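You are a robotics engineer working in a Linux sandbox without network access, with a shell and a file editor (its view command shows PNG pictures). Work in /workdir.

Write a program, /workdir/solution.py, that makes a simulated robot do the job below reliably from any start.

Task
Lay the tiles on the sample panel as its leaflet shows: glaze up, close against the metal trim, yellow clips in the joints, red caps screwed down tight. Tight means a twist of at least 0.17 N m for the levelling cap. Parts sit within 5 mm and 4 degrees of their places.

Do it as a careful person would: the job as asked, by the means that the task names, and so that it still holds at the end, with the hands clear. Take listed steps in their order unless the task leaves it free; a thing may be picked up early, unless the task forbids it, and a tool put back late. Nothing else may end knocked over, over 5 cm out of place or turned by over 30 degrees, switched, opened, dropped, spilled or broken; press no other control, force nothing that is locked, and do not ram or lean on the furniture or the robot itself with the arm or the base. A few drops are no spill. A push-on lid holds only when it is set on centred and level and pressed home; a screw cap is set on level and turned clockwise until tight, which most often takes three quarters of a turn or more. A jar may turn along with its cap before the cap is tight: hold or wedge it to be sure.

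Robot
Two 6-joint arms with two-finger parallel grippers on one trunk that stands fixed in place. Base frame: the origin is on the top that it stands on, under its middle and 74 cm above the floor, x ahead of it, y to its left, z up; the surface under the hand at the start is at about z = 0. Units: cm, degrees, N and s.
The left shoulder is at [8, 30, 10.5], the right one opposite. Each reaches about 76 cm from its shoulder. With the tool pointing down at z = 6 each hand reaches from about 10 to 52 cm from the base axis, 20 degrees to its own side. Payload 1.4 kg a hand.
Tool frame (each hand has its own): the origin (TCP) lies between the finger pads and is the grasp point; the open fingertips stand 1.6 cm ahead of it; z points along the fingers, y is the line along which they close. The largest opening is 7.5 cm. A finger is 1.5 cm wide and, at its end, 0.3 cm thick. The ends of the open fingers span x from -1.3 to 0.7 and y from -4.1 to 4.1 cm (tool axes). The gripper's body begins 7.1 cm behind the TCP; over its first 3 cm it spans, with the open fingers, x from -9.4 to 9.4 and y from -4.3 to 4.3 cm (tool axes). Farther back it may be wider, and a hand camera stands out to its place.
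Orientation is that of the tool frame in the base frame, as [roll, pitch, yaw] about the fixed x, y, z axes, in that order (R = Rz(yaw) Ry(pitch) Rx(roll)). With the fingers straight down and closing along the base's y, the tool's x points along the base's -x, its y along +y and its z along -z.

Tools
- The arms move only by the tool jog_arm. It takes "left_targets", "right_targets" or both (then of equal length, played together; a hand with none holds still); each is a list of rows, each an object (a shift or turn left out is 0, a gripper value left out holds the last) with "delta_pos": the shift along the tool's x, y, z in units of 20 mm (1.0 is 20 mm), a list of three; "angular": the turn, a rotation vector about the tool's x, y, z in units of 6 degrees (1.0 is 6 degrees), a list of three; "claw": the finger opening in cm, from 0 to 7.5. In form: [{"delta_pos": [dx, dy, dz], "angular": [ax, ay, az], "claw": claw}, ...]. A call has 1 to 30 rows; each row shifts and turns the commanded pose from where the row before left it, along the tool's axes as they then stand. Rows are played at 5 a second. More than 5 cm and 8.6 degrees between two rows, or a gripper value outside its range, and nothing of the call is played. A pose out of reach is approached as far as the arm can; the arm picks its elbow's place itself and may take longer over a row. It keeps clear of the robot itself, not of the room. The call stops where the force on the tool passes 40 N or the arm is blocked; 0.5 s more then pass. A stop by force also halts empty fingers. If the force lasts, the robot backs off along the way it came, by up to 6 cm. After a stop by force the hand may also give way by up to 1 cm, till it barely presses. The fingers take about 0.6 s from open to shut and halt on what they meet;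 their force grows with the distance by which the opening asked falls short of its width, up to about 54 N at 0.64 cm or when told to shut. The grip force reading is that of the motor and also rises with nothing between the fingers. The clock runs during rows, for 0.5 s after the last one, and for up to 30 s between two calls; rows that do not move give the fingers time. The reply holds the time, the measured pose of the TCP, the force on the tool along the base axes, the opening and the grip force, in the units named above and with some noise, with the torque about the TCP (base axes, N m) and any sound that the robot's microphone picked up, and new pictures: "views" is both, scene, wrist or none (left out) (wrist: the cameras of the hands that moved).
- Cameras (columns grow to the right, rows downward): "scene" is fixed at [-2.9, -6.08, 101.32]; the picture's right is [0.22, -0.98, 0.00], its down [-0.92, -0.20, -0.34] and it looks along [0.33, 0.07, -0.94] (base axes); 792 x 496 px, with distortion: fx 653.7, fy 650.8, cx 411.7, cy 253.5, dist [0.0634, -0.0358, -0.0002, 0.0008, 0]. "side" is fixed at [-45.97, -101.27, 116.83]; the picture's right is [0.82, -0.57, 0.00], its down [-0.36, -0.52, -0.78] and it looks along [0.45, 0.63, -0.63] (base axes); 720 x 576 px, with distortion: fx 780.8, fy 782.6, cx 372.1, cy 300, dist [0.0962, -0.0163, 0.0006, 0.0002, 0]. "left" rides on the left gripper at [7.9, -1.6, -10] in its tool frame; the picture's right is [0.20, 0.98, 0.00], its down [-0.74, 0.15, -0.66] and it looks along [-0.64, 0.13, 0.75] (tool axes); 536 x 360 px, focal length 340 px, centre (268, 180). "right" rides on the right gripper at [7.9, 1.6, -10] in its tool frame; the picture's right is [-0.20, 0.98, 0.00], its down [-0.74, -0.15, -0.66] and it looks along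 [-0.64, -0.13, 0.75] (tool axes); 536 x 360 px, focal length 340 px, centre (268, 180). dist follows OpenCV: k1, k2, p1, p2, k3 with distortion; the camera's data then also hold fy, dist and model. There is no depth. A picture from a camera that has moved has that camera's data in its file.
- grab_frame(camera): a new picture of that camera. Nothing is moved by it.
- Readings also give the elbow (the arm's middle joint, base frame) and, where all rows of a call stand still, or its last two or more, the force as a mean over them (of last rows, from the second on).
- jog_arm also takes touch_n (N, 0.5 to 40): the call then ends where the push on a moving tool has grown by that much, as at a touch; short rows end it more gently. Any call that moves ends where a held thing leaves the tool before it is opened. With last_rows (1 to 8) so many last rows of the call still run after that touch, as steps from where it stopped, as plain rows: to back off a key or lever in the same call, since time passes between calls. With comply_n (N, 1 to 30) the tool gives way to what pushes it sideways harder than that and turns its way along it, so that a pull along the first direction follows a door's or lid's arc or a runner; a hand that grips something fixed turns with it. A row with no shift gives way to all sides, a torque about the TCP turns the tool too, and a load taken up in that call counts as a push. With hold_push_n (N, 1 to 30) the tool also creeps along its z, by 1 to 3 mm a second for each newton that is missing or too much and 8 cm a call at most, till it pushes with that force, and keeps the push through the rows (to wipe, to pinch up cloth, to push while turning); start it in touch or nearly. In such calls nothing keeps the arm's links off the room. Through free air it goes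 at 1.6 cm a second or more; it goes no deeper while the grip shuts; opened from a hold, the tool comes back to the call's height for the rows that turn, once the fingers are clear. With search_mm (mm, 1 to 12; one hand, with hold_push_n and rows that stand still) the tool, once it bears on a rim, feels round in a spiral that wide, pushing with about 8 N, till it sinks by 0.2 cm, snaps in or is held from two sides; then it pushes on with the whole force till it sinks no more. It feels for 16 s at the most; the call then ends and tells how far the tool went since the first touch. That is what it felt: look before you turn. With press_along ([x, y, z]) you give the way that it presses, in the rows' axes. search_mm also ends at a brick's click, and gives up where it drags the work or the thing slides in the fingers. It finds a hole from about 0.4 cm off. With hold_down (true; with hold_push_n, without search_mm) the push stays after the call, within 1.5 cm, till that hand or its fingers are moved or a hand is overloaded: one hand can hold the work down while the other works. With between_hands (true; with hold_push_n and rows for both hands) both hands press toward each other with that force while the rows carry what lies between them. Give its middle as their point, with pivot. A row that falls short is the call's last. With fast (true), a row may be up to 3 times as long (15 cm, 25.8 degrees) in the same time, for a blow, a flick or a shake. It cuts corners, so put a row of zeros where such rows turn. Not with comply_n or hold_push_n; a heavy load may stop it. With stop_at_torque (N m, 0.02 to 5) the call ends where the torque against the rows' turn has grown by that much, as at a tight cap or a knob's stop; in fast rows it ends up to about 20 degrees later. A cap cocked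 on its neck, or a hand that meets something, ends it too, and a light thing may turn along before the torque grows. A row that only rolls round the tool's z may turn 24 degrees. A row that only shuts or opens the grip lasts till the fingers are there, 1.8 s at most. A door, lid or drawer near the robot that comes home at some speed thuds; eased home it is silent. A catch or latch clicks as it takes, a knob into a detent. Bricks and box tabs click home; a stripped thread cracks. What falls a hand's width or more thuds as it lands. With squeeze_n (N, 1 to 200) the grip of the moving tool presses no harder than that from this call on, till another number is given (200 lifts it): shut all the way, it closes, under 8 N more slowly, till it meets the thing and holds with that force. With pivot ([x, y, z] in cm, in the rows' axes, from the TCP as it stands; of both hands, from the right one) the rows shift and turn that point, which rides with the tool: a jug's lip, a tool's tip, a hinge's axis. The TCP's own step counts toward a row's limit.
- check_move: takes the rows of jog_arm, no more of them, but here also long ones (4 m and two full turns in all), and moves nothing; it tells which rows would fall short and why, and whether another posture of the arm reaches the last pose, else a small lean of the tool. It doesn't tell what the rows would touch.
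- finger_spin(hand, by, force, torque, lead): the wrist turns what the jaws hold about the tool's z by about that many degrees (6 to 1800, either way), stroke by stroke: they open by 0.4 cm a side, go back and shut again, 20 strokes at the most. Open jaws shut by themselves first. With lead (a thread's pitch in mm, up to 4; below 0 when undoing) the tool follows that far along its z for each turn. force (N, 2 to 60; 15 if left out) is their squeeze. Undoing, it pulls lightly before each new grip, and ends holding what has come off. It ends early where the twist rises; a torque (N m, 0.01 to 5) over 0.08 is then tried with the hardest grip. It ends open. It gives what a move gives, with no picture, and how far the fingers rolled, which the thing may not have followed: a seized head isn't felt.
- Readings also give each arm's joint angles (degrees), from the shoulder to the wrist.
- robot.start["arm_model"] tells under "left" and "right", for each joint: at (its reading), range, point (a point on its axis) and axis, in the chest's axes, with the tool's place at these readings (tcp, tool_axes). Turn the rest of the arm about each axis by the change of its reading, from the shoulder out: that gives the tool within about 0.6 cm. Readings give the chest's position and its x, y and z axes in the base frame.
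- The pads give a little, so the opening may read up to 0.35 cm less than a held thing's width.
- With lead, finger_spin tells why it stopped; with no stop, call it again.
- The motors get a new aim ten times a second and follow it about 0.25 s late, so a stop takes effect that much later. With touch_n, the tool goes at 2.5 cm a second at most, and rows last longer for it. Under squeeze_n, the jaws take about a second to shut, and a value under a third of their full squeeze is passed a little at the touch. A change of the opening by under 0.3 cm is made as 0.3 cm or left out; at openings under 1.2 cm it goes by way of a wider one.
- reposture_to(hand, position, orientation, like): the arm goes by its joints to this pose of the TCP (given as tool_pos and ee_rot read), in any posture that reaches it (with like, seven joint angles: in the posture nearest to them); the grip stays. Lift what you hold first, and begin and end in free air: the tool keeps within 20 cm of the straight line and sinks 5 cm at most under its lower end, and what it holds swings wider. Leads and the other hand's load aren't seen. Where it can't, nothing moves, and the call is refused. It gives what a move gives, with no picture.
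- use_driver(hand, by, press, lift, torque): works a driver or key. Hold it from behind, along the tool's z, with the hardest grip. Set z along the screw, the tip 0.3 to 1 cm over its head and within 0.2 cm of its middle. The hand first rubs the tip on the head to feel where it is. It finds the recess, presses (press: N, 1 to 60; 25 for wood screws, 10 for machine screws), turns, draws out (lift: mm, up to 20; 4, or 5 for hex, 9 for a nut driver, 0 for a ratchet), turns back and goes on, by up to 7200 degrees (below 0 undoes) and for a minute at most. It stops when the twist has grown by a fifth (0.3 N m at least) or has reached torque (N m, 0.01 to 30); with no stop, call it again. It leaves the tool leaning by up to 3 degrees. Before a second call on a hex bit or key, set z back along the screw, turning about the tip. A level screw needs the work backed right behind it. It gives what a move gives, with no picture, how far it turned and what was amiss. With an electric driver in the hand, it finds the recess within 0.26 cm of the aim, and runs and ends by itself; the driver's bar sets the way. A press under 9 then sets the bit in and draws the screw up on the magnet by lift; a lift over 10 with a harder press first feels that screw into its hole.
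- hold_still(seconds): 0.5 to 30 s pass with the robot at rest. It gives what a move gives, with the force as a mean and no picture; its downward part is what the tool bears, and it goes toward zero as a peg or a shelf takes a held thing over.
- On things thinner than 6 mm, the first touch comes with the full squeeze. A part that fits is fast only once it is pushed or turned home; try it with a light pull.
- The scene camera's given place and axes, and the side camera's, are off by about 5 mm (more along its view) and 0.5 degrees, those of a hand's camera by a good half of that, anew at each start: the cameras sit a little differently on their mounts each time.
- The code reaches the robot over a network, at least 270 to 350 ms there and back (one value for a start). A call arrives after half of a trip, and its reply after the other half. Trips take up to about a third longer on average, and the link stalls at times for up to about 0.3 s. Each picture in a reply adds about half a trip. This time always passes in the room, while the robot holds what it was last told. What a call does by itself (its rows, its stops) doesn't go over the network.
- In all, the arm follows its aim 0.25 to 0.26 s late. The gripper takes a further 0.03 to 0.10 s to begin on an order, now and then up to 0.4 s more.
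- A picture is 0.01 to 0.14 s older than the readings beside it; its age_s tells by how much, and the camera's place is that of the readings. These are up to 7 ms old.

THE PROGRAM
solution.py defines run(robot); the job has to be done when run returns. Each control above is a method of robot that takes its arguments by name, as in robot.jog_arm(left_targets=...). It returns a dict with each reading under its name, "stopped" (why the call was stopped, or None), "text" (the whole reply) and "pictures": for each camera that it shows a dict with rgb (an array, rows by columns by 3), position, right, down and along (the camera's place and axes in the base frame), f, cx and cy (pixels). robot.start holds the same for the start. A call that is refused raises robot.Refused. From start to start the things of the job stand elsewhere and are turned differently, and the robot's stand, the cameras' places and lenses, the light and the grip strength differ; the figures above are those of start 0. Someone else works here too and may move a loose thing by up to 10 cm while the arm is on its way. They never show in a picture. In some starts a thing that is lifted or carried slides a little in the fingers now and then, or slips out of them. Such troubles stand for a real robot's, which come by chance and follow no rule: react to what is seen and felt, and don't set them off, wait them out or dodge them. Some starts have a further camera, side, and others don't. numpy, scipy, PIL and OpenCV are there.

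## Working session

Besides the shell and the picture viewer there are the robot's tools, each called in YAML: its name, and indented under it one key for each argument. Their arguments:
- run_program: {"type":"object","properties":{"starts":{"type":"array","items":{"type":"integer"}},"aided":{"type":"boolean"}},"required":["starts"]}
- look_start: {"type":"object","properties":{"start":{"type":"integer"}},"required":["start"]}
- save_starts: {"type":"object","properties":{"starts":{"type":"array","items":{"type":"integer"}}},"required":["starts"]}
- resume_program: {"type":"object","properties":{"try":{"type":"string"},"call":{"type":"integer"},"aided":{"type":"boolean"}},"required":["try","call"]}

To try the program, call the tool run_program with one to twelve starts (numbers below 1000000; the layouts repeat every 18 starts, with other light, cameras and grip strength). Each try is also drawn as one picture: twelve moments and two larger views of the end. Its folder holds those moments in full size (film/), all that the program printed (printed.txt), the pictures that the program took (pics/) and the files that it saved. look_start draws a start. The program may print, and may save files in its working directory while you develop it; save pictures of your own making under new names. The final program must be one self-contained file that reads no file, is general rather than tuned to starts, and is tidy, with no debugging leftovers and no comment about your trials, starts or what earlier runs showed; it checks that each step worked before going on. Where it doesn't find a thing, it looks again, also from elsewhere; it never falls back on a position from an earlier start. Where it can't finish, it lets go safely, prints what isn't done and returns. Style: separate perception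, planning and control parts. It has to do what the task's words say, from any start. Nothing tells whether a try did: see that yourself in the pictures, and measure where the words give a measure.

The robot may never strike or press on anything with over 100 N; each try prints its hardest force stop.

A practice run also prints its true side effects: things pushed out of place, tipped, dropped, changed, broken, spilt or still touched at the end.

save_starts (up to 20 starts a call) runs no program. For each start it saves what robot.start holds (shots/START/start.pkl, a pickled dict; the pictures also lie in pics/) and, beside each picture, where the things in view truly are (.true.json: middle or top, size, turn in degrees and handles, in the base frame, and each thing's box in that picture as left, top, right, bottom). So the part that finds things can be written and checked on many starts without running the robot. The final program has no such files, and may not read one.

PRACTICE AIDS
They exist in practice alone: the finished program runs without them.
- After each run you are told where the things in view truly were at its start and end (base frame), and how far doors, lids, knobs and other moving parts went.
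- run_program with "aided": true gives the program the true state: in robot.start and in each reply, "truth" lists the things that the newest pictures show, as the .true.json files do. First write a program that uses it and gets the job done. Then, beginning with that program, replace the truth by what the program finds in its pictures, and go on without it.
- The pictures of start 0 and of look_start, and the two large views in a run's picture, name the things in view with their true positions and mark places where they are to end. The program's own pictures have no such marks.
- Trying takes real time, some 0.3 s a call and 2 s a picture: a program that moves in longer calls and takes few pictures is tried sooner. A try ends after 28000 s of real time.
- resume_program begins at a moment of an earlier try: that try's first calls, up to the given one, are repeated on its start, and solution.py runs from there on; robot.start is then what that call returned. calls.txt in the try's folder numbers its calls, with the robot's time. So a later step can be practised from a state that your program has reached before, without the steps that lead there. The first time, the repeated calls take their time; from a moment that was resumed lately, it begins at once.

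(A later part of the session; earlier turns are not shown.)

```bash
cd /workdir; cat src/70_job.py
```

```text
# ======================================================================================
# The job
# ======================================================================================

class Job:
    """Works through the leaflet, checking each step and trying it again after a setback."""

    ATTEMPTS = 8
    TIGHT, TIGHT_ENOUGH = 0.38, 0.27
    AROUND_CAP = 2 * NECK_RADIUS + 1.8

    def __init__(self, robot):
        self.link = Link(robot)
        self.bench = Bench(Calibration(robot.start))
        self.planner, self.eyes = Planner(self.bench), Eyes(self.link, self.bench)
        self.arms = {hand: Arm(self.link, hand, self.planner) for hand in HANDS}
        self.slots, self.upset = leaflet(), False

    # ---- The whole ----

    def work(self):
        self.persist(self.prepare)
        for count in range(len(self.slots)):
            self.persist(self.fill_all, self.slots[:count + 1])

    def persist(self, step, *arguments):
        for _ in range(self.ATTEMPTS):
            try:
                if self.upset:
                    self.recover()
                return step(*arguments)
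            except Setback as setback:
                print(f"Setback: {setback}.")
                self.upset = True
        raise Setback("a step fails again and again")

    def fill_all(self, slots):
        for slot in slots:
            if not slot.done:
                self.fill(slot)

    def fill(self, slot):
        set_down, finish = {"tile": (self.lay_tile, self.align_tile), "clip": (self.lay_clip, self.slide_clip),
                            "cap": (self.lay_cap, self.tighten)}[slot.kind.shape]
        arm = None if slot.part is not None else self.fetch(slot)
        if arm is not None:
            set_down(arm, slot)
        finish(slot)
        slot.done = True

    def recover(self):
        """Starts afresh from a look over the bench. Clips that no tile holds yet are checked again."""
        for arm in self.arms.values():
            self.free(arm)
        self.scan()
        if not any(self.bench.on_panel(part.middle) for part in self.bench.loose(GREEN) + self.bench.loose(WHITE)):
            for slot, cover in zip(self.slots, self.slots[2:]):
                slot.done &= slot.kind is not CLIP or cover.part is not None
        self.upset = False

    def free(self, arm):
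        """Gets a hand empty and clear of the work, whatever it was doing."""
        if arm.parked:
            return
        arm.relax()
        if arm.load is None and arm.opening > 1:
            arm.grip(min(arm.opening + 0.8, WIDEST))
        arm.rise(2.5)
        arm.command = arm.reading
        if arm.load is not None and arm.load.kind is not CLIP and arm.opening < 0.6:
            arm.let_go(sure=False)
        if arm.load is not None:
            with contextlib.suppress(Setback):
                self.eyes.look(arm)
            self.put_aside(arm, arm.hand)

    def leave(self):
        """Ends with both hands empty and away from the work."""
        for arm in self.arms.values():
            for _ in range(3):
                with contextlib.suppress(Setback):
                    self.free(arm)
                    arm.park()

    # ---- Looking ----

    def use(self, hand):
        """That hand's arm, with the other one out of its way."""
        for other in HANDS:
            if other != hand:
                self.arms[other].park()
        return self.arms[hand]

    def scan(self, anew=False):
        """Looks over the whole bench with both arms aside."""
        for arm in self.arms.values():
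            arm.park()
        view = self.eyes.scene(self.link.picture("scene"), self.arms.values())
        self.eyes.find_panel(view, anew)
        if anew:
            self.bench.board = self.bench.panel
        self.eyes.find_loose_parts(view)

    def prepare(self):
        """Finds the kit, and learns how each arm and its camera stand to the panel."""
        start = self.link.robot.start["pictures"]
        self.eyes.find_panel(self.eyes.scene(start["scene"], self.arms.values()), anew=True)
        self.bench.board = self.bench.panel
        for hand, arm in self.arms.items():
            self.eyes.learn_mount(arm, start[hand])
        self.scan(anew=True)
        for hand in ("right", "left"):
            self.calibrate(self.use(hand))

    def calibrate(self, arm):
        side, seen = SIDE[arm.hand], 0
        stations = [(-11, 5, -10, 15), (-9, 2, -70, 15), (-12, 8, 30, 0), (-13, 0, -35, 30), (-8, 9, 0, 15)]
        for x, y, heading, lean in stations:
            target = apply(self.bench.panel, (x, PANEL_MIDDLE[1] + side * y, RIB_TOP))
            options = self.planner.viewpoints(arm.hand, target, side * heading * DEG, lean * DEG, 9.0)
            if options:
                arm.go_to(options[0][1], claw=WIDEST if seen == 0 else 4.0 / seen)
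                seen += self.eyes.look(arm, learn_mount=True).shows_panel
            if seen == 3:
                return
        if seen == 0:
            raise Setback(f"the {arm.hand} hand does not see the panel")

    def views_of(self, point, distance):
        """Views of a point from near by, each from another side."""
        options = sorted(((cost + 0.04 * norm(point - arm.chain.base) + 0.5 * arm.parked, arm.hand, tool)
                          for arm in self.arms.values()
                          for cost, tool in self.planner.viewpoints(arm.hand, point, distance=distance)),
                         key=lambda option: option[0])
        while options:
            _, hand, tool = options[0]
            arm = self.use(hand)
            arm.go_to(tool, claw=WIDEST)
            view = self.eyes.look(arm)
            self.eyes.detect(view)
            yield view
            options = [option for option in options if norm(step_between(tool, option[2])[3:]) > 40 * DEG]

    def inspect(self, part):
        """Measures a part from near by, or strikes it off the list if it is not there."""
        for view in itertools.islice(self.views_of(part.middle, 7.5), 3):
            if part.sure or self.eyes.measure(view, part):
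                return
        self.bench.parts.remove(part)

    def survey(self, kind):
        """Measures the loose parts of a kind; tiles on their rack are measured as they are taken.
        While none is known, the hands' cameras search the bench."""
        for place in (None, *itertools.product((-30, -12), np.arange(-48, 20, 13))):
            if place is not None:
                for view in itertools.islice(self.views_of(apply(self.bench.board, (*place, RACK_TOP)), 13), 1):
                    for pose in itertools.islice(self.eyes.sightings(view, kind), 2):
                        self.bench.note(kind, pose, False)
            while doubtful := [part for part in self.bench.loose(kind) if not (part.sure or self.bench.on_rack(part))]:
                self.inspect(doubtful[0])
            if self.bench.loose(kind):
                return
        raise Setback(f"no loose {kind.name} is found")

    # ---- Fetching a part ----

    def fetch(self, slot):
        """Takes a part for the slot into a hand that can lay it, and gives that arm; gives None if
        a part lies there already."""
        waiting = [slot] + [other for other in self.slots if other.kind is slot.kind and other.part is None and other is not slot]
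        for _ in range(4):
            self.survey(slot.kind)
            for part in self.bench.loose(slot.kind):
                if self.planner.nearly_laid(slot, part):
                    slot.take_in(part)
                    return None
            part, hand, grip, relative = self.planner.choose(waiting)
            if hand is not None:
                return self.take(self.use(hand), part, grip, relative)
            self.make_reachable(part, self.planner.helper(slot))
        raise Setback(f"no {slot.kind.name} can be brought to its place")

    def make_reachable(self, part, helper):
        """Stands a part up or hands it over by way of the bench, or else clears the room around it."""
        neighbours = sorted((other for other in self.bench.parts if other.loose and norm(other.middle - part.middle) < 9),
                            key=lambda other: norm(other.middle - part.middle))
        for other in neighbours:
            if not other.sure:
                return self.inspect(other)
        for other in neighbours:
            detour = self.planner.detour(other, helper)
            if detour is not None:
                return self.put_aside(self.take(self.use(detour[0]), other, *detour[1:]), helper)
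        raise Setback(f"a {part.kind.name} lies where no hand can take it")

    def take(self, arm, part, grip, relative):
        """Measures a part from above, grips it and lifts it. A tile that the fingertips hold too
        high or too low is gripped once more."""
        part.grips_tried.append((arm.hand, grip))
        arm.go_to(backed(part.pose @ relative, Planner.HOVER), claw=grip.opening)
        for _ in range(3):
            if not self.eyes.measure(self.eyes.look(arm), part):
                part.sure = False
                raise Setback(f"the {part.kind.name} is not where it was")
            tool = part.pose @ relative
            hover = backed(tool, Planner.HOVER)
            if norm(step_between(arm.tool, hover)[:3]) < 1.5:
                break
            arm.go_to(hover)
        arm.glide(hover, backed(tool, 1.2))
        arm.correct()
        self.close_on(arm, part, grip, tool)
        if part.kind.shape == "tile":
            self.eyes.look(arm)
            too_high = fingertip_level(inv(arm.in_hand)) - fingertip_level(grip.pose)
            if abs(too_high) > 0.25:
                arm.let_go(sure=True)
                arm.grip(grip.opening)
                tool = shifted(tool, -np.clip(too_high, -0.6, 0.5) * EZ)
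                self.close_on(arm, part, grip, tool)
        away = -0.5 * self.bench.panel[:3, 0] * (part.kind is CLIP and self.bench.on_panel(part.middle))
        arm.glide(shifted(tool, away), shifted(tool, away + (2.2 if part.kind.shape == "tile" else 1.5) * EZ), speed=0.6)
        self.eyes.look(arm)
        return arm

    def close_on(self, arm, part, grip, tool):
        arm.glide(tool, speed=0.6)
        arm.settle(tool, 0.12, tries=1)
        arm.grip(0.0)
        if not grip.width - 0.5 < arm.opening < grip.width + 0.4:
            part.sure = False
            arm.grip(grip.opening)
            raise Setback(f"the fingers miss the {part.kind.name}")
        arm.hold(part, inv(grip.pose), tool)

    def put_aside(self, arm, helper):
        """Sets the held part down upright in a free place, or else back where it was."""
        part, opening = arm.load, min(arm.opening + 1.5, WIDEST)
        pose = self.planner.aside(arm.hand, part, inv(arm.in_hand), opening, helper)
        tool = arm.taken_at if pose is None else pose @ inv(arm.in_hand)
        arm.go_to(shifted(tool, 2 * EZ))
        arm.glide(shifted(tool, 0.7 * EZ))
        arm.correct()
        arm.glide(shifted(tool, -0.2 * EZ), speed=0.3, wait=1)
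        arm.relax()
        arm.let_go(sure=False)
        arm.grip(opening)
        arm.rise(3.0)

    def bring(self, arm, slot, offset):
        """Carries the held part to an offset from where it is to be set down, and measures there
        how it is held. Gives the pose to set it down in, in the panel's frame."""
        pose = None
        for arrived in (False, True, True, True):
            obstacles = Obstacles(self.bench, slot.beneath())
            option = self.planner.lay(arm.hand, slot, inv(arm.in_hand), arm.opening, obstacles, 0.1, pose)
            if option is None:
                raise Setback(f"the {slot.kind.name} cannot be laid as it is held")
            pose, local = option[1], inv(self.bench.panel) @ option[1]
            off = step_between(self.bench.panel @ shifted(local, offset), arm.load.pose)
            if arrived and norm(off[:3]) < 1.0 and norm(off[3:]) < 6 * DEG:
                return local
            arm.go_to(self.holding(arm, shifted(local, offset)))
            self.eyes.look(arm)
        raise Setback(f"the {slot.kind.name} does not come to its place")

    def holding(self, arm, local):
        """The tool's pose that gives the held part this pose in the panel's frame."""
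        return self.bench.panel @ local @ inv(arm.in_hand)

    def release(self, arm, slot, level, opening):
        """Lets go of a part that stands level in its slot, or short of it."""
        slot.take_in(arm.load)
        arm.let_go(sure=True)
        slot.part.pose = flat_pose(np.r_[slot.part.pose[:2, 3], level], yaw_of(slot.part.pose))
        arm.grip(opening)

    def confirm(self, slot):
        """Looks at a laid part from other sides, after it did not show as expected."""
        within = 0.7, 0.7, 0.85 * (slot.kind is CAP)
        for view in itertools.islice(self.views_of(slot.part.middle, 7.5), 3):
            if self.eyes.locate(view, slot.part, within)[:2].max() < 0.1:
                return
        raise self.vacate(slot, "is not seen where it was laid")

    def vacate(self, slot, fault):
        """Counts the slot's part as loose again, and gives the setback to raise."""
        slot.part.sure = False
        slot.clear()
        return Setback(f"the {slot} {fault}")

    # ---- Tiles ----

    def lay_tile(self, arm, slot):
        """Moves the tile to the left just above the ribs, which it might catch on, until it meets the
        trim or its neighbour. Sets it down there, a finger's room short of its place."""
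        local, left = self.bring(arm, slot, np.array([0, -Planner.TILE_ASIDE, 2.0])), self.bench.panel[:3, 1]

        def at(aside, height):
            return self.holding(arm, shifted(local, (0, aside, height)))

        def lower(aside, height, press):
            if arm.advance(at(aside, height), -EZ, press, 1.2) > 0.35:
                raise Setback(f"the {slot} does not go down")

        arm.correct(0.7)
        lower(-Planner.TILE_ASIDE, 0.5, 0.0)
        contact = (TRIM_GAP, JOINT)[slot.column] + 0.08
        arm.feel(at(contact, 0.4), left)
        pose = arm.tool @ arm.in_hand
        unseen = contact - (pose - self.bench.panel @ local)[:3, 3] @ left
        arm.in_hand = inv(arm.tool) @ shifted(pose, unseen * left)
        arm.glide(at(0, 0.4), speed=0.4)
        arm.settle(at(0, 0.4), 0.12, tries=2)
        lower(0, 0.2, 0.3)
        arm.relax()
        self.release(arm, slot, RIB_TOP, TILE[0] + 0.7)
        arm.rise(1.8)

    def align_tile(self, slot):
        for _ in range(2):
            self.push_home(slot, 0)
            self.push_home(slot, 1)
            shift, turn = self.bench.offset(slot, slot.part)
            if shift[0] > -0.25 and abs(turn) < 1.5 * DEG:
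                return
        if shift[0] < -0.45 or abs(turn) > 3 * DEG:
            raise Setback(f"the {slot} lies askew")

    def push_home(self, slot, axis):
        """Pushes a tile or clip with shut fingers towards the far trim (axis 0) or the left trim
        (axis 1), until a look across that axis shows it at its place."""
        part, within = slot.part, ((0.6, 0.3 * (slot.kind is CLIP), 0), (0.25, 1.2, 0))[axis]
        leads = (0.0, 0.7) if part.kind is CLIP else (0.35, (1.4, 1.7)[axis])
        extra, expected = 0.35 * (part.kind is CLIP or (slot.row, slot.column)[axis] == 0), None
        confirmed = False
        for tolerance in np.linspace((0.12, 0.22)[axis], 0.4, 6):
            arm, direction, touching, _ = self.plan_push(slot, axis, self.arms.values())
            self.use(arm.hand).go_to(shifted(touching, 2.5 * EZ - 0.6 * direction), claw=0.0)
            confirmed = self.eyes.locate(self.eyes.look(arm), part, within)[axis] > 0.08 and not confirmed
            if confirmed:
                self.confirm(slot)
                continue
            if part.kind is CLIP and abs(self.bench.offset(slot, part)[0][1]) > 0.3:
                raise self.vacate(slot, "stands beside its lane")
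            _, direction, touching, gap = self.plan_push(slot, axis, [arm])
            if gap < tolerance:
                return
            extra += 0.0 if expected is None else np.clip(gap - expected, 0, 0.3)
            arm.correct()
            arm.glide(shifted(touching, 1.2 * EZ - 0.6 * direction), shifted(touching, -0.6 * direction), speed=0.7)
            arm.correct()
            expected = arm.advance(shifted(touching, (gap + extra) * direction), direction, *leads)
            part.pose = shifted(part.pose, min(-self.bench.offset(slot, part)[0][axis], gap + extra - expected) * direction)
            arm.rise(2.0, -0.5 * direction)
        raise self.vacate(slot, "does not come to its place")

    def plan_push(self, slot, axis, arms):
        """The arm and direction of a push, the tool's pose at first touch, and the way to go from there.
        A tile that lies askew is pushed nearer to the end that lags."""
        part, panel = slot.part, self.bench.panel
        shift, turn = self.bench.offset(slot, part)
        gap, aside = -shift[axis], 0.0
        if part.kind.shape == "tile" and axis == 0 and abs(turn) > 0.8 * DEG:
            aside = np.clip(21 * turn / max(gap, 0.01), -5.5, 5.5)
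        size = STEM if part.kind is CLIP else TILE
        contact = part.pose[:3, 3] + panel[:3, :3] @ rotation(turn * EZ) @ (aside * EY - np.eye(3)[axis] * size / 2)
        gap += aside * turn
        for arm in sorted(arms, key=lambda arm: arm.parked):
            tool = self.planner.pusher(arm.hand, part, contact, panel[:3, axis], gap, arm.tool)
            if tool is not None:
                return arm, panel[:3, axis], tool, gap
        raise Setback(f"the {slot} cannot be reached for a push")

    # ---- Clips ----

    def lay_clip(self, arm, slot):
        """Sets the clip down with one side of its foot on the rib beside its lane, so that the other
        side drops into the lane. Takes it again, moves it over until that side meets the opposite rib,
        and lets it fall flat."""
        local = shifted(self.bring(arm, slot, np.array([0, 0.3, 1.6])), (0, 0.3, RIB_TOP - SLAB_TOP + 0.1))
        across, tool = self.bench.panel[:3, 1], self.holding(arm, local)
        arm.correct()
        arm.glide(tool, speed=0.4)
        arm.settle(tool, 0.12, tries=1)
        self.release(arm, slot, SLAB_TOP, 0.9)
        slot.part.pose = self.bench.panel @ make_pose((local[0, 3], *slot.pose[1:3, 3]))
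        arm.grip(0.0)
        arm.glide(shifted(tool, -0.85 * across), shifted(tool, -0.45 * across), speed=0.25)
        arm.grip(1.4)
        arm.rise(3.2)

    def slide_clip(self, slot):
        self.push_home(slot, 0)

    # ---- Caps ----

    def lay_cap(self, arm, slot):
        """Lowers the cap over the stem, circling a little if it catches, until it rests on the thread."""
        local = self.bring(arm, slot, (STEM_TOP - TILE_TOP + 0.9) * EZ)
        local[:2, 3] = (local + inv(self.bench.panel) @ slot.under.part.pose)[:2, 3] / 2

        def at(level):
            return self.holding(arm, shifted(local, (level - TILE_TOP) * EZ))

        arm.correct()
        arm.glide(at(STEM_TOP + 0.4), speed=0.5)
        arm.settle(at(STEM_TOP + 0.4))
        for level in np.linspace(STEM_TOP, THREAD_START - 0.3, 4)[1:]:
            for radius in (0.0, 0.3, 0.6):
                circle = [shifted(at(level), offset) for offset in ring(radius, 0, 6) if radius]
                arm.glide(*circle, at(level), speed=0.35, wait=1)
                if (arm.tool @ arm.in_hand)[2, 3] < max(level, THREAD_START) + 0.4:
                    break
            else:
                raise Setback("the cap does not go over the stem")
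        arm.relax()
        self.release(arm, slot, THREAD_START, self.AROUND_CAP)

    def check_cap(self, arm, slot):
        """The level of a cap's underside, by a look at it."""
        if self.eyes.locate(self.eyes.look(arm), slot.part, (0.25, 0.25, 0.85)).max() > 0.3:
            tool = arm.tool
            self.confirm(slot)
            self.use(arm.hand).go_to(tool, claw=self.AROUND_CAP)
        if norm(self.bench.offset(slot, slot.part)[0][:2]) > 0.8:
            raise self.vacate(slot, "stands beside its stem")
        return slot.part.pose[2, 3]

    def tighten(self, slot):
        """Screws the cap down stroke by stroke until the twist shows that it is tight."""
        hand, lean, headings = self.planner.strokes(slot, self.AROUND_CAP)
        arm = self.use(hand)
        arm.go_to(screwing(slot.part.pose[:3, 3], slot.part.pose[2, 3] + 0.3, headings[0], lean), claw=self.AROUND_CAP)
        level = np.clip(self.check_cap(arm, slot), TILE_TOP, THREAD_START)
        screw = Screwing(arm, slot.part.pose[:3, 3], level, lean, headings, self.bench.panel[:3, 0])
        peak, strained = 0.0, 0
        while peak < (self.TIGHT if strained < 3 else self.TIGHT_ENOUGH):
            if screw.turned > ((level - TILE_TOP) / THREAD_PITCH + 1.6) * 360 * DEG:
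                if level > TILE_TOP + 0.45 or strained:
                    raise Setback(f"the {slot} does not become tight")
                screw.take_hold(self.AROUND_CAP)
                arm.hold(slot.part, inv(arm.tool) @ slot.part.pose, arm.tool)
                raise self.vacate(slot, "has missed the thread and is taken off")
            screw.take_hold(self.AROUND_CAP)
            if screw.stroke():
                peak = max(peak, screw.strain(self.TIGHT))
                strained += peak > 0.15
            arm.grip(self.AROUND_CAP)
            slot.part.pose[2, 3] = screw.level
        if self.check_cap(arm, slot) > TILE_TOP + 0.45:
            raise Setback(f"the {slot} binds above the tiles")
        arm.rise(2.0)


def run(robot):
    job = Job(robot)
    try:
        job.work()
    except Setback as setback:
        print(f"Giving up: {setback}.")
    job.leave()
    undone = [str(slot) for slot in job.slots if not slot.done]
    print("Not done: " + "; ".join(undone) + "." if undone else "All tiles, clips and caps are in place.")
```

```bash
cd /workdir; cat src/60_control.py; cat dev/sh.py dev/off.py dev/t_slide.py
```

```text
# ======================================================================================
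# Control
# ======================================================================================

class Link:
    """The robot and its newest readings."""

    def __init__(self, robot):
        self.robot, self.readings, self.tools = robot, {}, {}
        self.take_in(robot.start)

    def take_in(self, reply):
        self.readings.update(reply)
        for hand in HANDS:
            if f"{hand}_ee_rot" in reply:
                roll, pitch, yaw = np.array(reply[f"{hand}_ee_rot"]) * DEG
                turn = rotation(yaw * EZ) @ rotation(pitch * EY) @ rotation(roll * EX)
                self.tools[hand] = make_pose(reply[f"{hand}_tool_pos"], turn)

    def call(self, control, **arguments):
        try:
            reply = getattr(self.robot, control)(**arguments)
        except self.robot.Refused as refusal:
            raise Setback(f"{control} is refused: {refusal}") from refusal
        self.take_in(reply)
        return reply

    def picture(self, camera):
        return self.call("grab_frame", camera=camera)["pictures"][camera]


def paced(poses, speed):
    """One pose a row along a run of poses, easing in and out. speed is in cm a row."""
    steps = np.array([step_between(first, second) for first, second in zip(poses, poses[1:])])
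    efforts = np.maximum(norm(steps[:, :3], axis=1) / speed, norm(steps[:, 3:], axis=1) / (7.5 * DEG))
    marks = np.r_[0, np.cumsum(efforts + 1e-9)]
    if marks[-1] < 0.5:
        return [poses[-1]]
    strides = np.r_[0.5, np.ones(int(np.ceil(max(0, marks[-1] - 0.9)))), 0.4]
    places = np.interp(np.cumsum(strides) / strides.sum() * marks[-1], marks, np.arange(len(poses)))
    return [between(poses[int(p)], poses[int(p) + 1], p % 1) for p in places[:-1]] + [poses[-1]]


class Arm:
    """One arm. Its methods take true poses of the tool; the command is kept in the readings' terms."""

    def __init__(self, link, hand, planner):
        self.link, self.hand, self.planner = link, hand, planner
        self.calibration, self.chain = planner.calibration, planner.chains[hand]
        self.command, self.trim = self.reading, np.zeros(6)
        self.load, self.in_hand, self.taken_at = None, np.eye(4), None

    @property
    def reading(self):
        return self.link.tools[self.hand]

    @property
    def angles(self):
        return np.array(self.link.readings[f"{self.hand}_joint angles"])[self.chain.used] * DEG

    @property
    def opening(self):
        return float(self.link.readings[f"{self.hand}_grip_width"])

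    @property
    def twist(self):
        """The torque on the tool about the vertical, against a clockwise turn."""
        return float(self.link.readings[f"{self.hand}_torque"][2])

    @property
    def tool(self):
        return self.calibration.tool(self.hand, self.angles, self.reading)

    @property
    def parked(self):
        return np.abs(self.angles - self.planner.parked(self.hand)).max() < 5 * DEG

    @property
    def held_up(self):
        lag = step_between(self.reading, self.command)
        return norm(lag[:3]) > 1.5 or norm(lag[3:]) > 4 * DEG

    def hulls(self):
        """Rough convex pieces of the whole arm."""
        points, ball = self.chain.forward(self.angles)[1], box((-3.5,) * 3, (3.5,) * 3)
        links = [np.vstack([first + ball, second + ball]) for first, second in zip(points, points[1:])]
        return links + [apply(self.reading, gripper_points(WIDEST))]

    def play(self, commands, claw=None, claw_row=0, **options):
        """Sends the commands, one a row. Gives why the robot stopped, or None."""
        rows = []
        for before, after in zip([self.command] + commands, commands):
            step = step_between(np.eye(4), inv(before) @ after)
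            rows.append({"delta_pos": (step[:3] / 2).tolist(), "angular": (step[3:] / (6 * DEG)).tolist()})
        if claw is not None:
            rows[min(claw_row, len(rows) - 1)]["claw"] = float(np.clip(claw, 0, WIDEST))
        for first in range(0, len(rows), 30):
            reply = self.link.call("jog_arm", **{f"{self.hand}_targets": rows[first:first + 30]}, **options)
            self.command = commands[first:first + 30][-1]
            stop = reply["stopped"] or "out of reach" in reply["text"] and self.held_up and "a pose is out of reach"
            if stop:
                self.command, self.trim = self.reading, np.zeros(6)
                if self.load is not None and "left the tool" in stop:
                    self.let_go(sure=False)
                return stop
        return None

    def hold(self, part, in_hand, taken_at):
        """Notes that a part is in the hand."""
        self.load, self.in_hand, self.taken_at, part.held = part, in_hand, taken_at, True

    def let_go(self, sure):
        """Notes that the load is no longer in the hand."""
        part, self.load = self.load, None
        part.pose, part.held, part.sure = self.tool @ self.in_hand, False, sure

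    def run(self, commands, claw=None, **options):
        stop = self.play(commands, claw, **options)
        if stop:
            raise Setback(f"the {self.hand} arm stopped: {stop}")

    def commands_for(self, tools):
        angles = self.angles
        for tool in tools:
            angles = self.calibration.angles_for(self.hand, tool, angles)
            if angles is None or self.chain.slack(angles) < -2.5 * DEG:
                raise Setback(f"a pose is out of the {self.hand} arm's reach")
            yield nudged(self.chain.forward(angles)[0], self.trim)

    def glide(self, *tools, speed=1.0, claw=None, wait=0):
        """Moves in straight lines through the poses, and stays for so many rows."""
        commands = [self.command]
        for command in self.commands_for(tools):
            commands += paced([commands[-1], command], speed)
        self.run(commands[1:] + commands[-1:] * wait, claw)

    def sweep(self, tools, claw=None, **options):
        """Moves through closely spaced poses without a halt. Gives why the robot stopped, or None."""
        return self.play(paced([self.command, *self.commands_for(tools)], 1.0), claw, **options)

    def rise(self, height, aside=np.zeros(3)):
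        """Moves aside and then up, leaning the tool if the wrist cannot keep its turn."""
        start = shifted(self.reading, aside)
        top = self.chain.forward(self.chain.nearest(shifted(start, height * EZ), self.angles))[0]
        self.run(paced([self.command, nudged(start, self.trim)], 0.6) + paced([nudged(start, self.trim), nudged(top, self.trim)], 1.0))

    def settle(self, tool, tolerance=0.08, tries=3):
        """Trims the command until the tool stands at a pose in free air."""
        for _ in range(tries):
            error = step_between(self.tool, tool)
            if norm(error[:2]) < tolerance and abs(error[2]) < 1.5 * tolerance and norm(error[3:]) < 0.8 * DEG:
                return
            self.correct(0.8)
            self.glide(tool)

    def correct(self, gain=1.0):
        """Notes how far the tool trails its command in free air, for the moves that follow."""
        if self.held_up:
            raise Setback(f"the {self.hand} hand is held up")
        self.trim = self.trim + gain * (step_between(self.reading, self.command) - self.trim)

    def advance(self, tool, direction, least, most):
        """Pushes on to a pose. The arm gives like a spring, so the command leads the tool by at least
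        and at most so much. Gives how far the tool stays short."""
        ahead = least
        while True:
            self.glide(shifted(tool, ahead * direction), speed=0.35)
            short = (tool - self.tool)[:3, 3] @ direction
            if short < 0.07 or ahead + short > most - 0.1:
                return short
            ahead = min(most - short, ahead + short + 0.05)

    def feel(self, tool, direction):
        """Goes along a level direction until something near a pose holds the tool back. Short steps
        let it keep that pose's height."""
        ahead = past = (self.tool - tool)[:3, 3] @ direction
        sunk = 0.0
        for _ in range(12):
            former, ahead = past, min(ahead + 0.42, past + 0.95)
            self.glide(shifted(tool, ahead * direction - sunk * EZ), speed=0.4)
            past, risen = (self.tool - tool)[:3, 3] @ direction, (self.tool - tool)[2, 3]
            if past > 0.9:
                break
            if past > -0.7 and ahead > 0.1 and (ahead - past > 0.75 or ahead - past > 0.45 and past - former < 0.15):
                return
            sunk += max(0.9 * risen, 0.4 * risen)
        raise Setback(f"the {self.hand} hand feels nothing in its way")

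    def relax(self):
        """Takes the command back to where the tool is, so that it presses on nothing."""
        self.run(paced([self.command, self.reading], 1.0))
        self.trim = np.zeros(6)

    def grip(self, opening, **options):
        self.run([self.command], opening, **options)

    def travel(self, goal, claw=None):
        """Goes over all things to a posture."""
        start = self.chain.inverse(self.command, self.angles)
        openings = np.unique(np.linspace(self.opening, self.opening if claw is None else claw, 3).round(1))
        body = [gripper_points(opening) for opening in openings]
        if self.load is not None:
            sag = 0.7 * (self.load.kind.shape == "tile")
            body.append(apply(self.in_hand, part_points(self.load.kind) - sag * EZ))
        runs = self.planner.path(self.hand, self.angles if start is None else start, goal, np.vstack(body))
        commands, starts = [self.command], []
        for postures in runs:
            starts.append(len(commands))
            if len(postures):
                poses = [commands[-1]] + [self.chain.forward(angles)[0] for angles in postures[1:]]
                commands += paced(poses, 3.0 if len(postures) > 8 else 1.6)
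        self.trim = np.zeros(6)
        self.run(commands[1:] + commands[-1:], claw, claw_row=starts[1] if starts[1] > 1 else 0)
        self.command = between(self.command, self.reading, 0.3)
        self.correct(0.3)

    def go_to(self, tool, claw=None):
        angles = self.planner.posture(self.hand, tool)
        if angles is None:
            raise Setback(f"a pose is out of the {self.hand} arm's reach")
        self.travel(angles, claw)

    def park(self):
        if not self.parked:
            self.travel(self.planner.parked(self.hand))


class Screwing:
    """Turns a cap clockwise about its stem, in strokes between the first and the last of some headings.
    The hand bears down lightly, which keeps the clip's foot in its lane. The tiles give way a little
    under a tight cap, so it then bears down more, and towards the far trim."""

    STEP, BACK, PRESS, LEAD = 3 * DEG, 5 * DEG, 0.3, 0.7

    def __init__(self, arm, place, level, lean, headings, to_trim):
        self.arm, self.place, self.start_level, self.lean, self.to_trim = arm, place, level, lean, to_trim
        self.first, self.last = headings[0], headings[-1]
        self.heading, self.turned = self.first, 0.0

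    @property
    def level(self):
        return max(TILE_TOP, self.start_level - THREAD_PITCH * self.turned / (2 * np.pi))

    def tool(self):
        return screwing(self.place, self.level - 0.05, self.heading, self.lean)

    def turn_to(self, heading, holding):
        """The tool's poses on the way to a heading; the cap follows if it is held."""
        for step in np.linspace(self.heading, heading, 2 + int(abs(heading - self.heading) / (10 * DEG)))[1:]:
            self.heading, self.turned = step, self.turned + holding * (self.heading - step)
            yield shifted(self.tool(), -self.PRESS * holding * EZ)

    def take_hold(self, opening):
        stop = self.arm.sweep(self.turn_to(self.first, False), opening)
        if stop:
            raise Setback(f"the {self.arm.hand} arm stopped: {stop}")
        self.arm.correct(0.6)
        self.arm.settle(self.tool(), 0.12, tries=2)
        self.arm.grip(0.0)
        if abs(self.arm.opening - 2 * NECK_RADIUS) > 0.45:
            raise Setback("the fingers miss the cap")

    def stroke(self):
        """Turns to the end of the stroke. Tells whether the cap resisted on the way."""
        stop = self.arm.sweep(self.turn_to(self.last, True), stop_at_torque=0.14)
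        if stop:
            short = (yaw_of(self.arm.tool @ inv(self.tool())) + np.pi / 2) % (2 * np.pi) - np.pi / 2
            self.heading, self.turned = self.heading + short, self.turned - short
        return bool(stop)

    def strain(self, twist):
        """Turns on in small steps until the twist is reached, the stroke ends or the cap proves to run
        freely. Then turns a little back, since the clip has twisted in its lane. Gives the highest twist."""
        twists, lead = [0.0], self.LEAD * (self.to_trim - EZ)
        while self.heading > self.last and twists[-1] < twist and (len(twists) < 7 or max(twists[-6:]) > 0.12):
            tools = self.turn_to(self.heading - self.STEP, True)
            self.arm.glide(*(shifted(tool, lead * (max(twists) > 0.12)) for tool in tools), wait=3)
            twists.append(self.arm.twist)
        if max(twists) > 0.12:
            unwound = self.heading + yaw_of(self.arm.reading @ inv(self.arm.command)) + self.BACK
            self.arm.glide(*(shifted(tool, lead) for tool in self.turn_to(unwound, False)), wait=2)
            self.arm.relax()
        return max(twists)


# sh.py run cols scale i j k...   (overlay of believed state; t = truth)
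import sys
exec(open('/workdir/dev/lib.py').read())
KN={k.name:k for k in KINDS}
def shot(run,i,cache={}):
    if run not in cache:cache[run]=pickle.load(open(run+'/shots.pkl','rb'))
    s=cache[run][i];v=View(s['reply']['pictures'][s['hand']],s['opening']);v.pose=s['mount'];v.mask_gripper(np.eye(4));v.pose=s['tool']@s['mount'];return s,v
if __name__=='__main__' and sys.argv[0].endswith('sh.py'):
    run,cols,sc=sys.argv[1],int(sys.argv[2]),float(sys.argv[3]);ims=[]
    for a in sys.argv[4:]:
        s,v=shot(run,int(a.rstrip('r')));items=[]
        if not a.endswith('r'):
            items=[(panel_edges,s['panel']),(finger_edges,s['tool'])]
            for n,p,sure,laid,held in s.get('after',s['parts']):
                if held:p=s['tool']@s['in_hand']
                if (apply(inv(v.pose),p[:3,3])[2]>6) and (sure or held):items.append((part_edges(KN[n]),p))
        im=overlay(v,items,sc);cv2.putText(im,a,(5,20),0,.7,(0,0,255),2);ims.append(im)
    tiled(ims,cols)
# offline job from a checkpoint
exec(open('/workdir/dev/lib.py').read())
RESUME=None
exec(open('/workdir/dev/hook.py').read())
def offline(ck):
    global RESUME
    RESUME=base64.b64encode(zlib.compress(open(ck,'rb').read())).decode()
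    return make_job(types.SimpleNamespace(start={}))
print=_print
def at_shot(run,i):
    """job with the last checkpoint's calibration and the parts as they were after shot i"""
    import glob
    s=pickle.load(open('/workdir/runs/%s/shots.pkl'%run,'rb'))[i]
    ck=[f for f in sorted(glob.glob('/workdir/runs/%s/ck_*.pkl'%run)) if int(f[-7:-4])<=s['call']][-1]
    job=offline(ck);b=job.bench;b.calibration.state[Calibration.PANEL]=s['panel'][0,3],s['panel'][1,3],yaw_of(s['panel'])
    b.parts=[]
    for sl in job.slots:sl.part=None
    for n,p,su,laid,h in s['after']:
        q=Part({k.name:k for k in KINDS}[n],p,su);q.held=h;b.parts.append(q)
        if laid:
            sl=min((x for x in job.slots if x.kind is q.kind),key=lambda x:norm((b.panel@x.pose-p)[:3,3]));sl.part,q.slot=q,sl
        if h:a=job.arms[s['hand']];a.load,a.in_hand=q,s['in_hand']
    job.link.take_in(s['reply'])
    return job,s
exec(open('/workdir/dev/sh.py').read().split("if __name__")[0])
CROSS=joined([((x,-.5,z),(x,-31,z),40) for x,z in((0,TRIM_TOP),(1,TRIM_TOP),(0,SLAB_TOP),(PANEL_LOW[0],SLAB_TOP),(PANEL_LOW[0],BOARD_TOP))])[0]
def sc(view,pose,bl,slides):
    light=view.channel('bright');eye=view.pose[:3,3]
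    def look(points):
        px=view.project(apply(pose,points+slides.reshape((-1,)+(1,)*points.ndim)*EX));return sample(light,px),sample(view.free,px)>.99
    out=[]
    for end,inward in zip(RIB_ENDS,(.25,-.25)):
        P=np.stack(np.broadcast_arrays(end+np.array([inward,-inward])[:,None,None],RIBS+np.array([0,-.5,.5])[:,None]*RIB_PITCH,RIB_TOP),-1)
        v,f=look(P);r=np.clip((v[:,:,:1]-v[:,:,1:]).min(2),0,.1);ok=f.all((1,2))&~hidden(eye,apply(pose,P[0,0]),bl)
        out.append(((r[:,0]-r[:,1])*ok).sum(1)*10)
    P=CROSS[~hidden(eye,apply(pose,CROSS+.02*EZ-.02*EX),bl)];W=apply(pose,P)
    n=edge_axes(view,W,pose[:3,1])[2];px=view.project(W+slides[:,None,None]*pose[:3,0])
    a,b=px+1.3*n,px-1.3*n;out.append((np.minimum(np.abs(sample(light,a)-sample(light,b)),.12)*(sample(view.free,a)*sample(view.free,b)>.99)).sum(1)/.12*.5)
    return out
ims=[];sl=np.arange(-2.5,2.5,.04)
for run,L in(('014_start3',[0,1,2,3,4,5,7,8,10,12,14,16]),('013_start1',range(6)),('012_start0',[0,1,2,3,4,5,10,19,23,33,37,41])):
  for i in L:
    s,v=shot('runs/'+run,i);P=s['panel'];bl=[(P,*t) for t in TRIMS]+[(P,PANEL_LOW+.15,PANEL_HIGH-.15)]+[(s['tool']@s['in_hand'] if h else p,lo-.04,hi+.04) for n,p,su,la,h in s['after'] if la or h for lo,hi in KN[n].boxes]
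    o=sc(v,P,bl,sl);im=np.full((170,300,3),255,np.uint8);cv2.line(im,(150,0),(150,170),(180,180,180))
    for y,c in zip(o+[sum(o)],((0,0,255),(0,160,0),(255,0,0),(0,0,0))):cv2.polylines(im,[np.c_[150+sl*60,150-y*2].astype(np.int32)],0,c,1,cv2.LINE_AA)
    cv2.putText(im,'%s #%d %s best %.2f'%(run[-6:],i,s['hand'][0],sl[gaussian_filter1d(sum(o),1.5).argmax()]),(3,12),0,.45,(0,0,0));im[:,-1]=0;ims.append(im)
tiled(ims,6)
```

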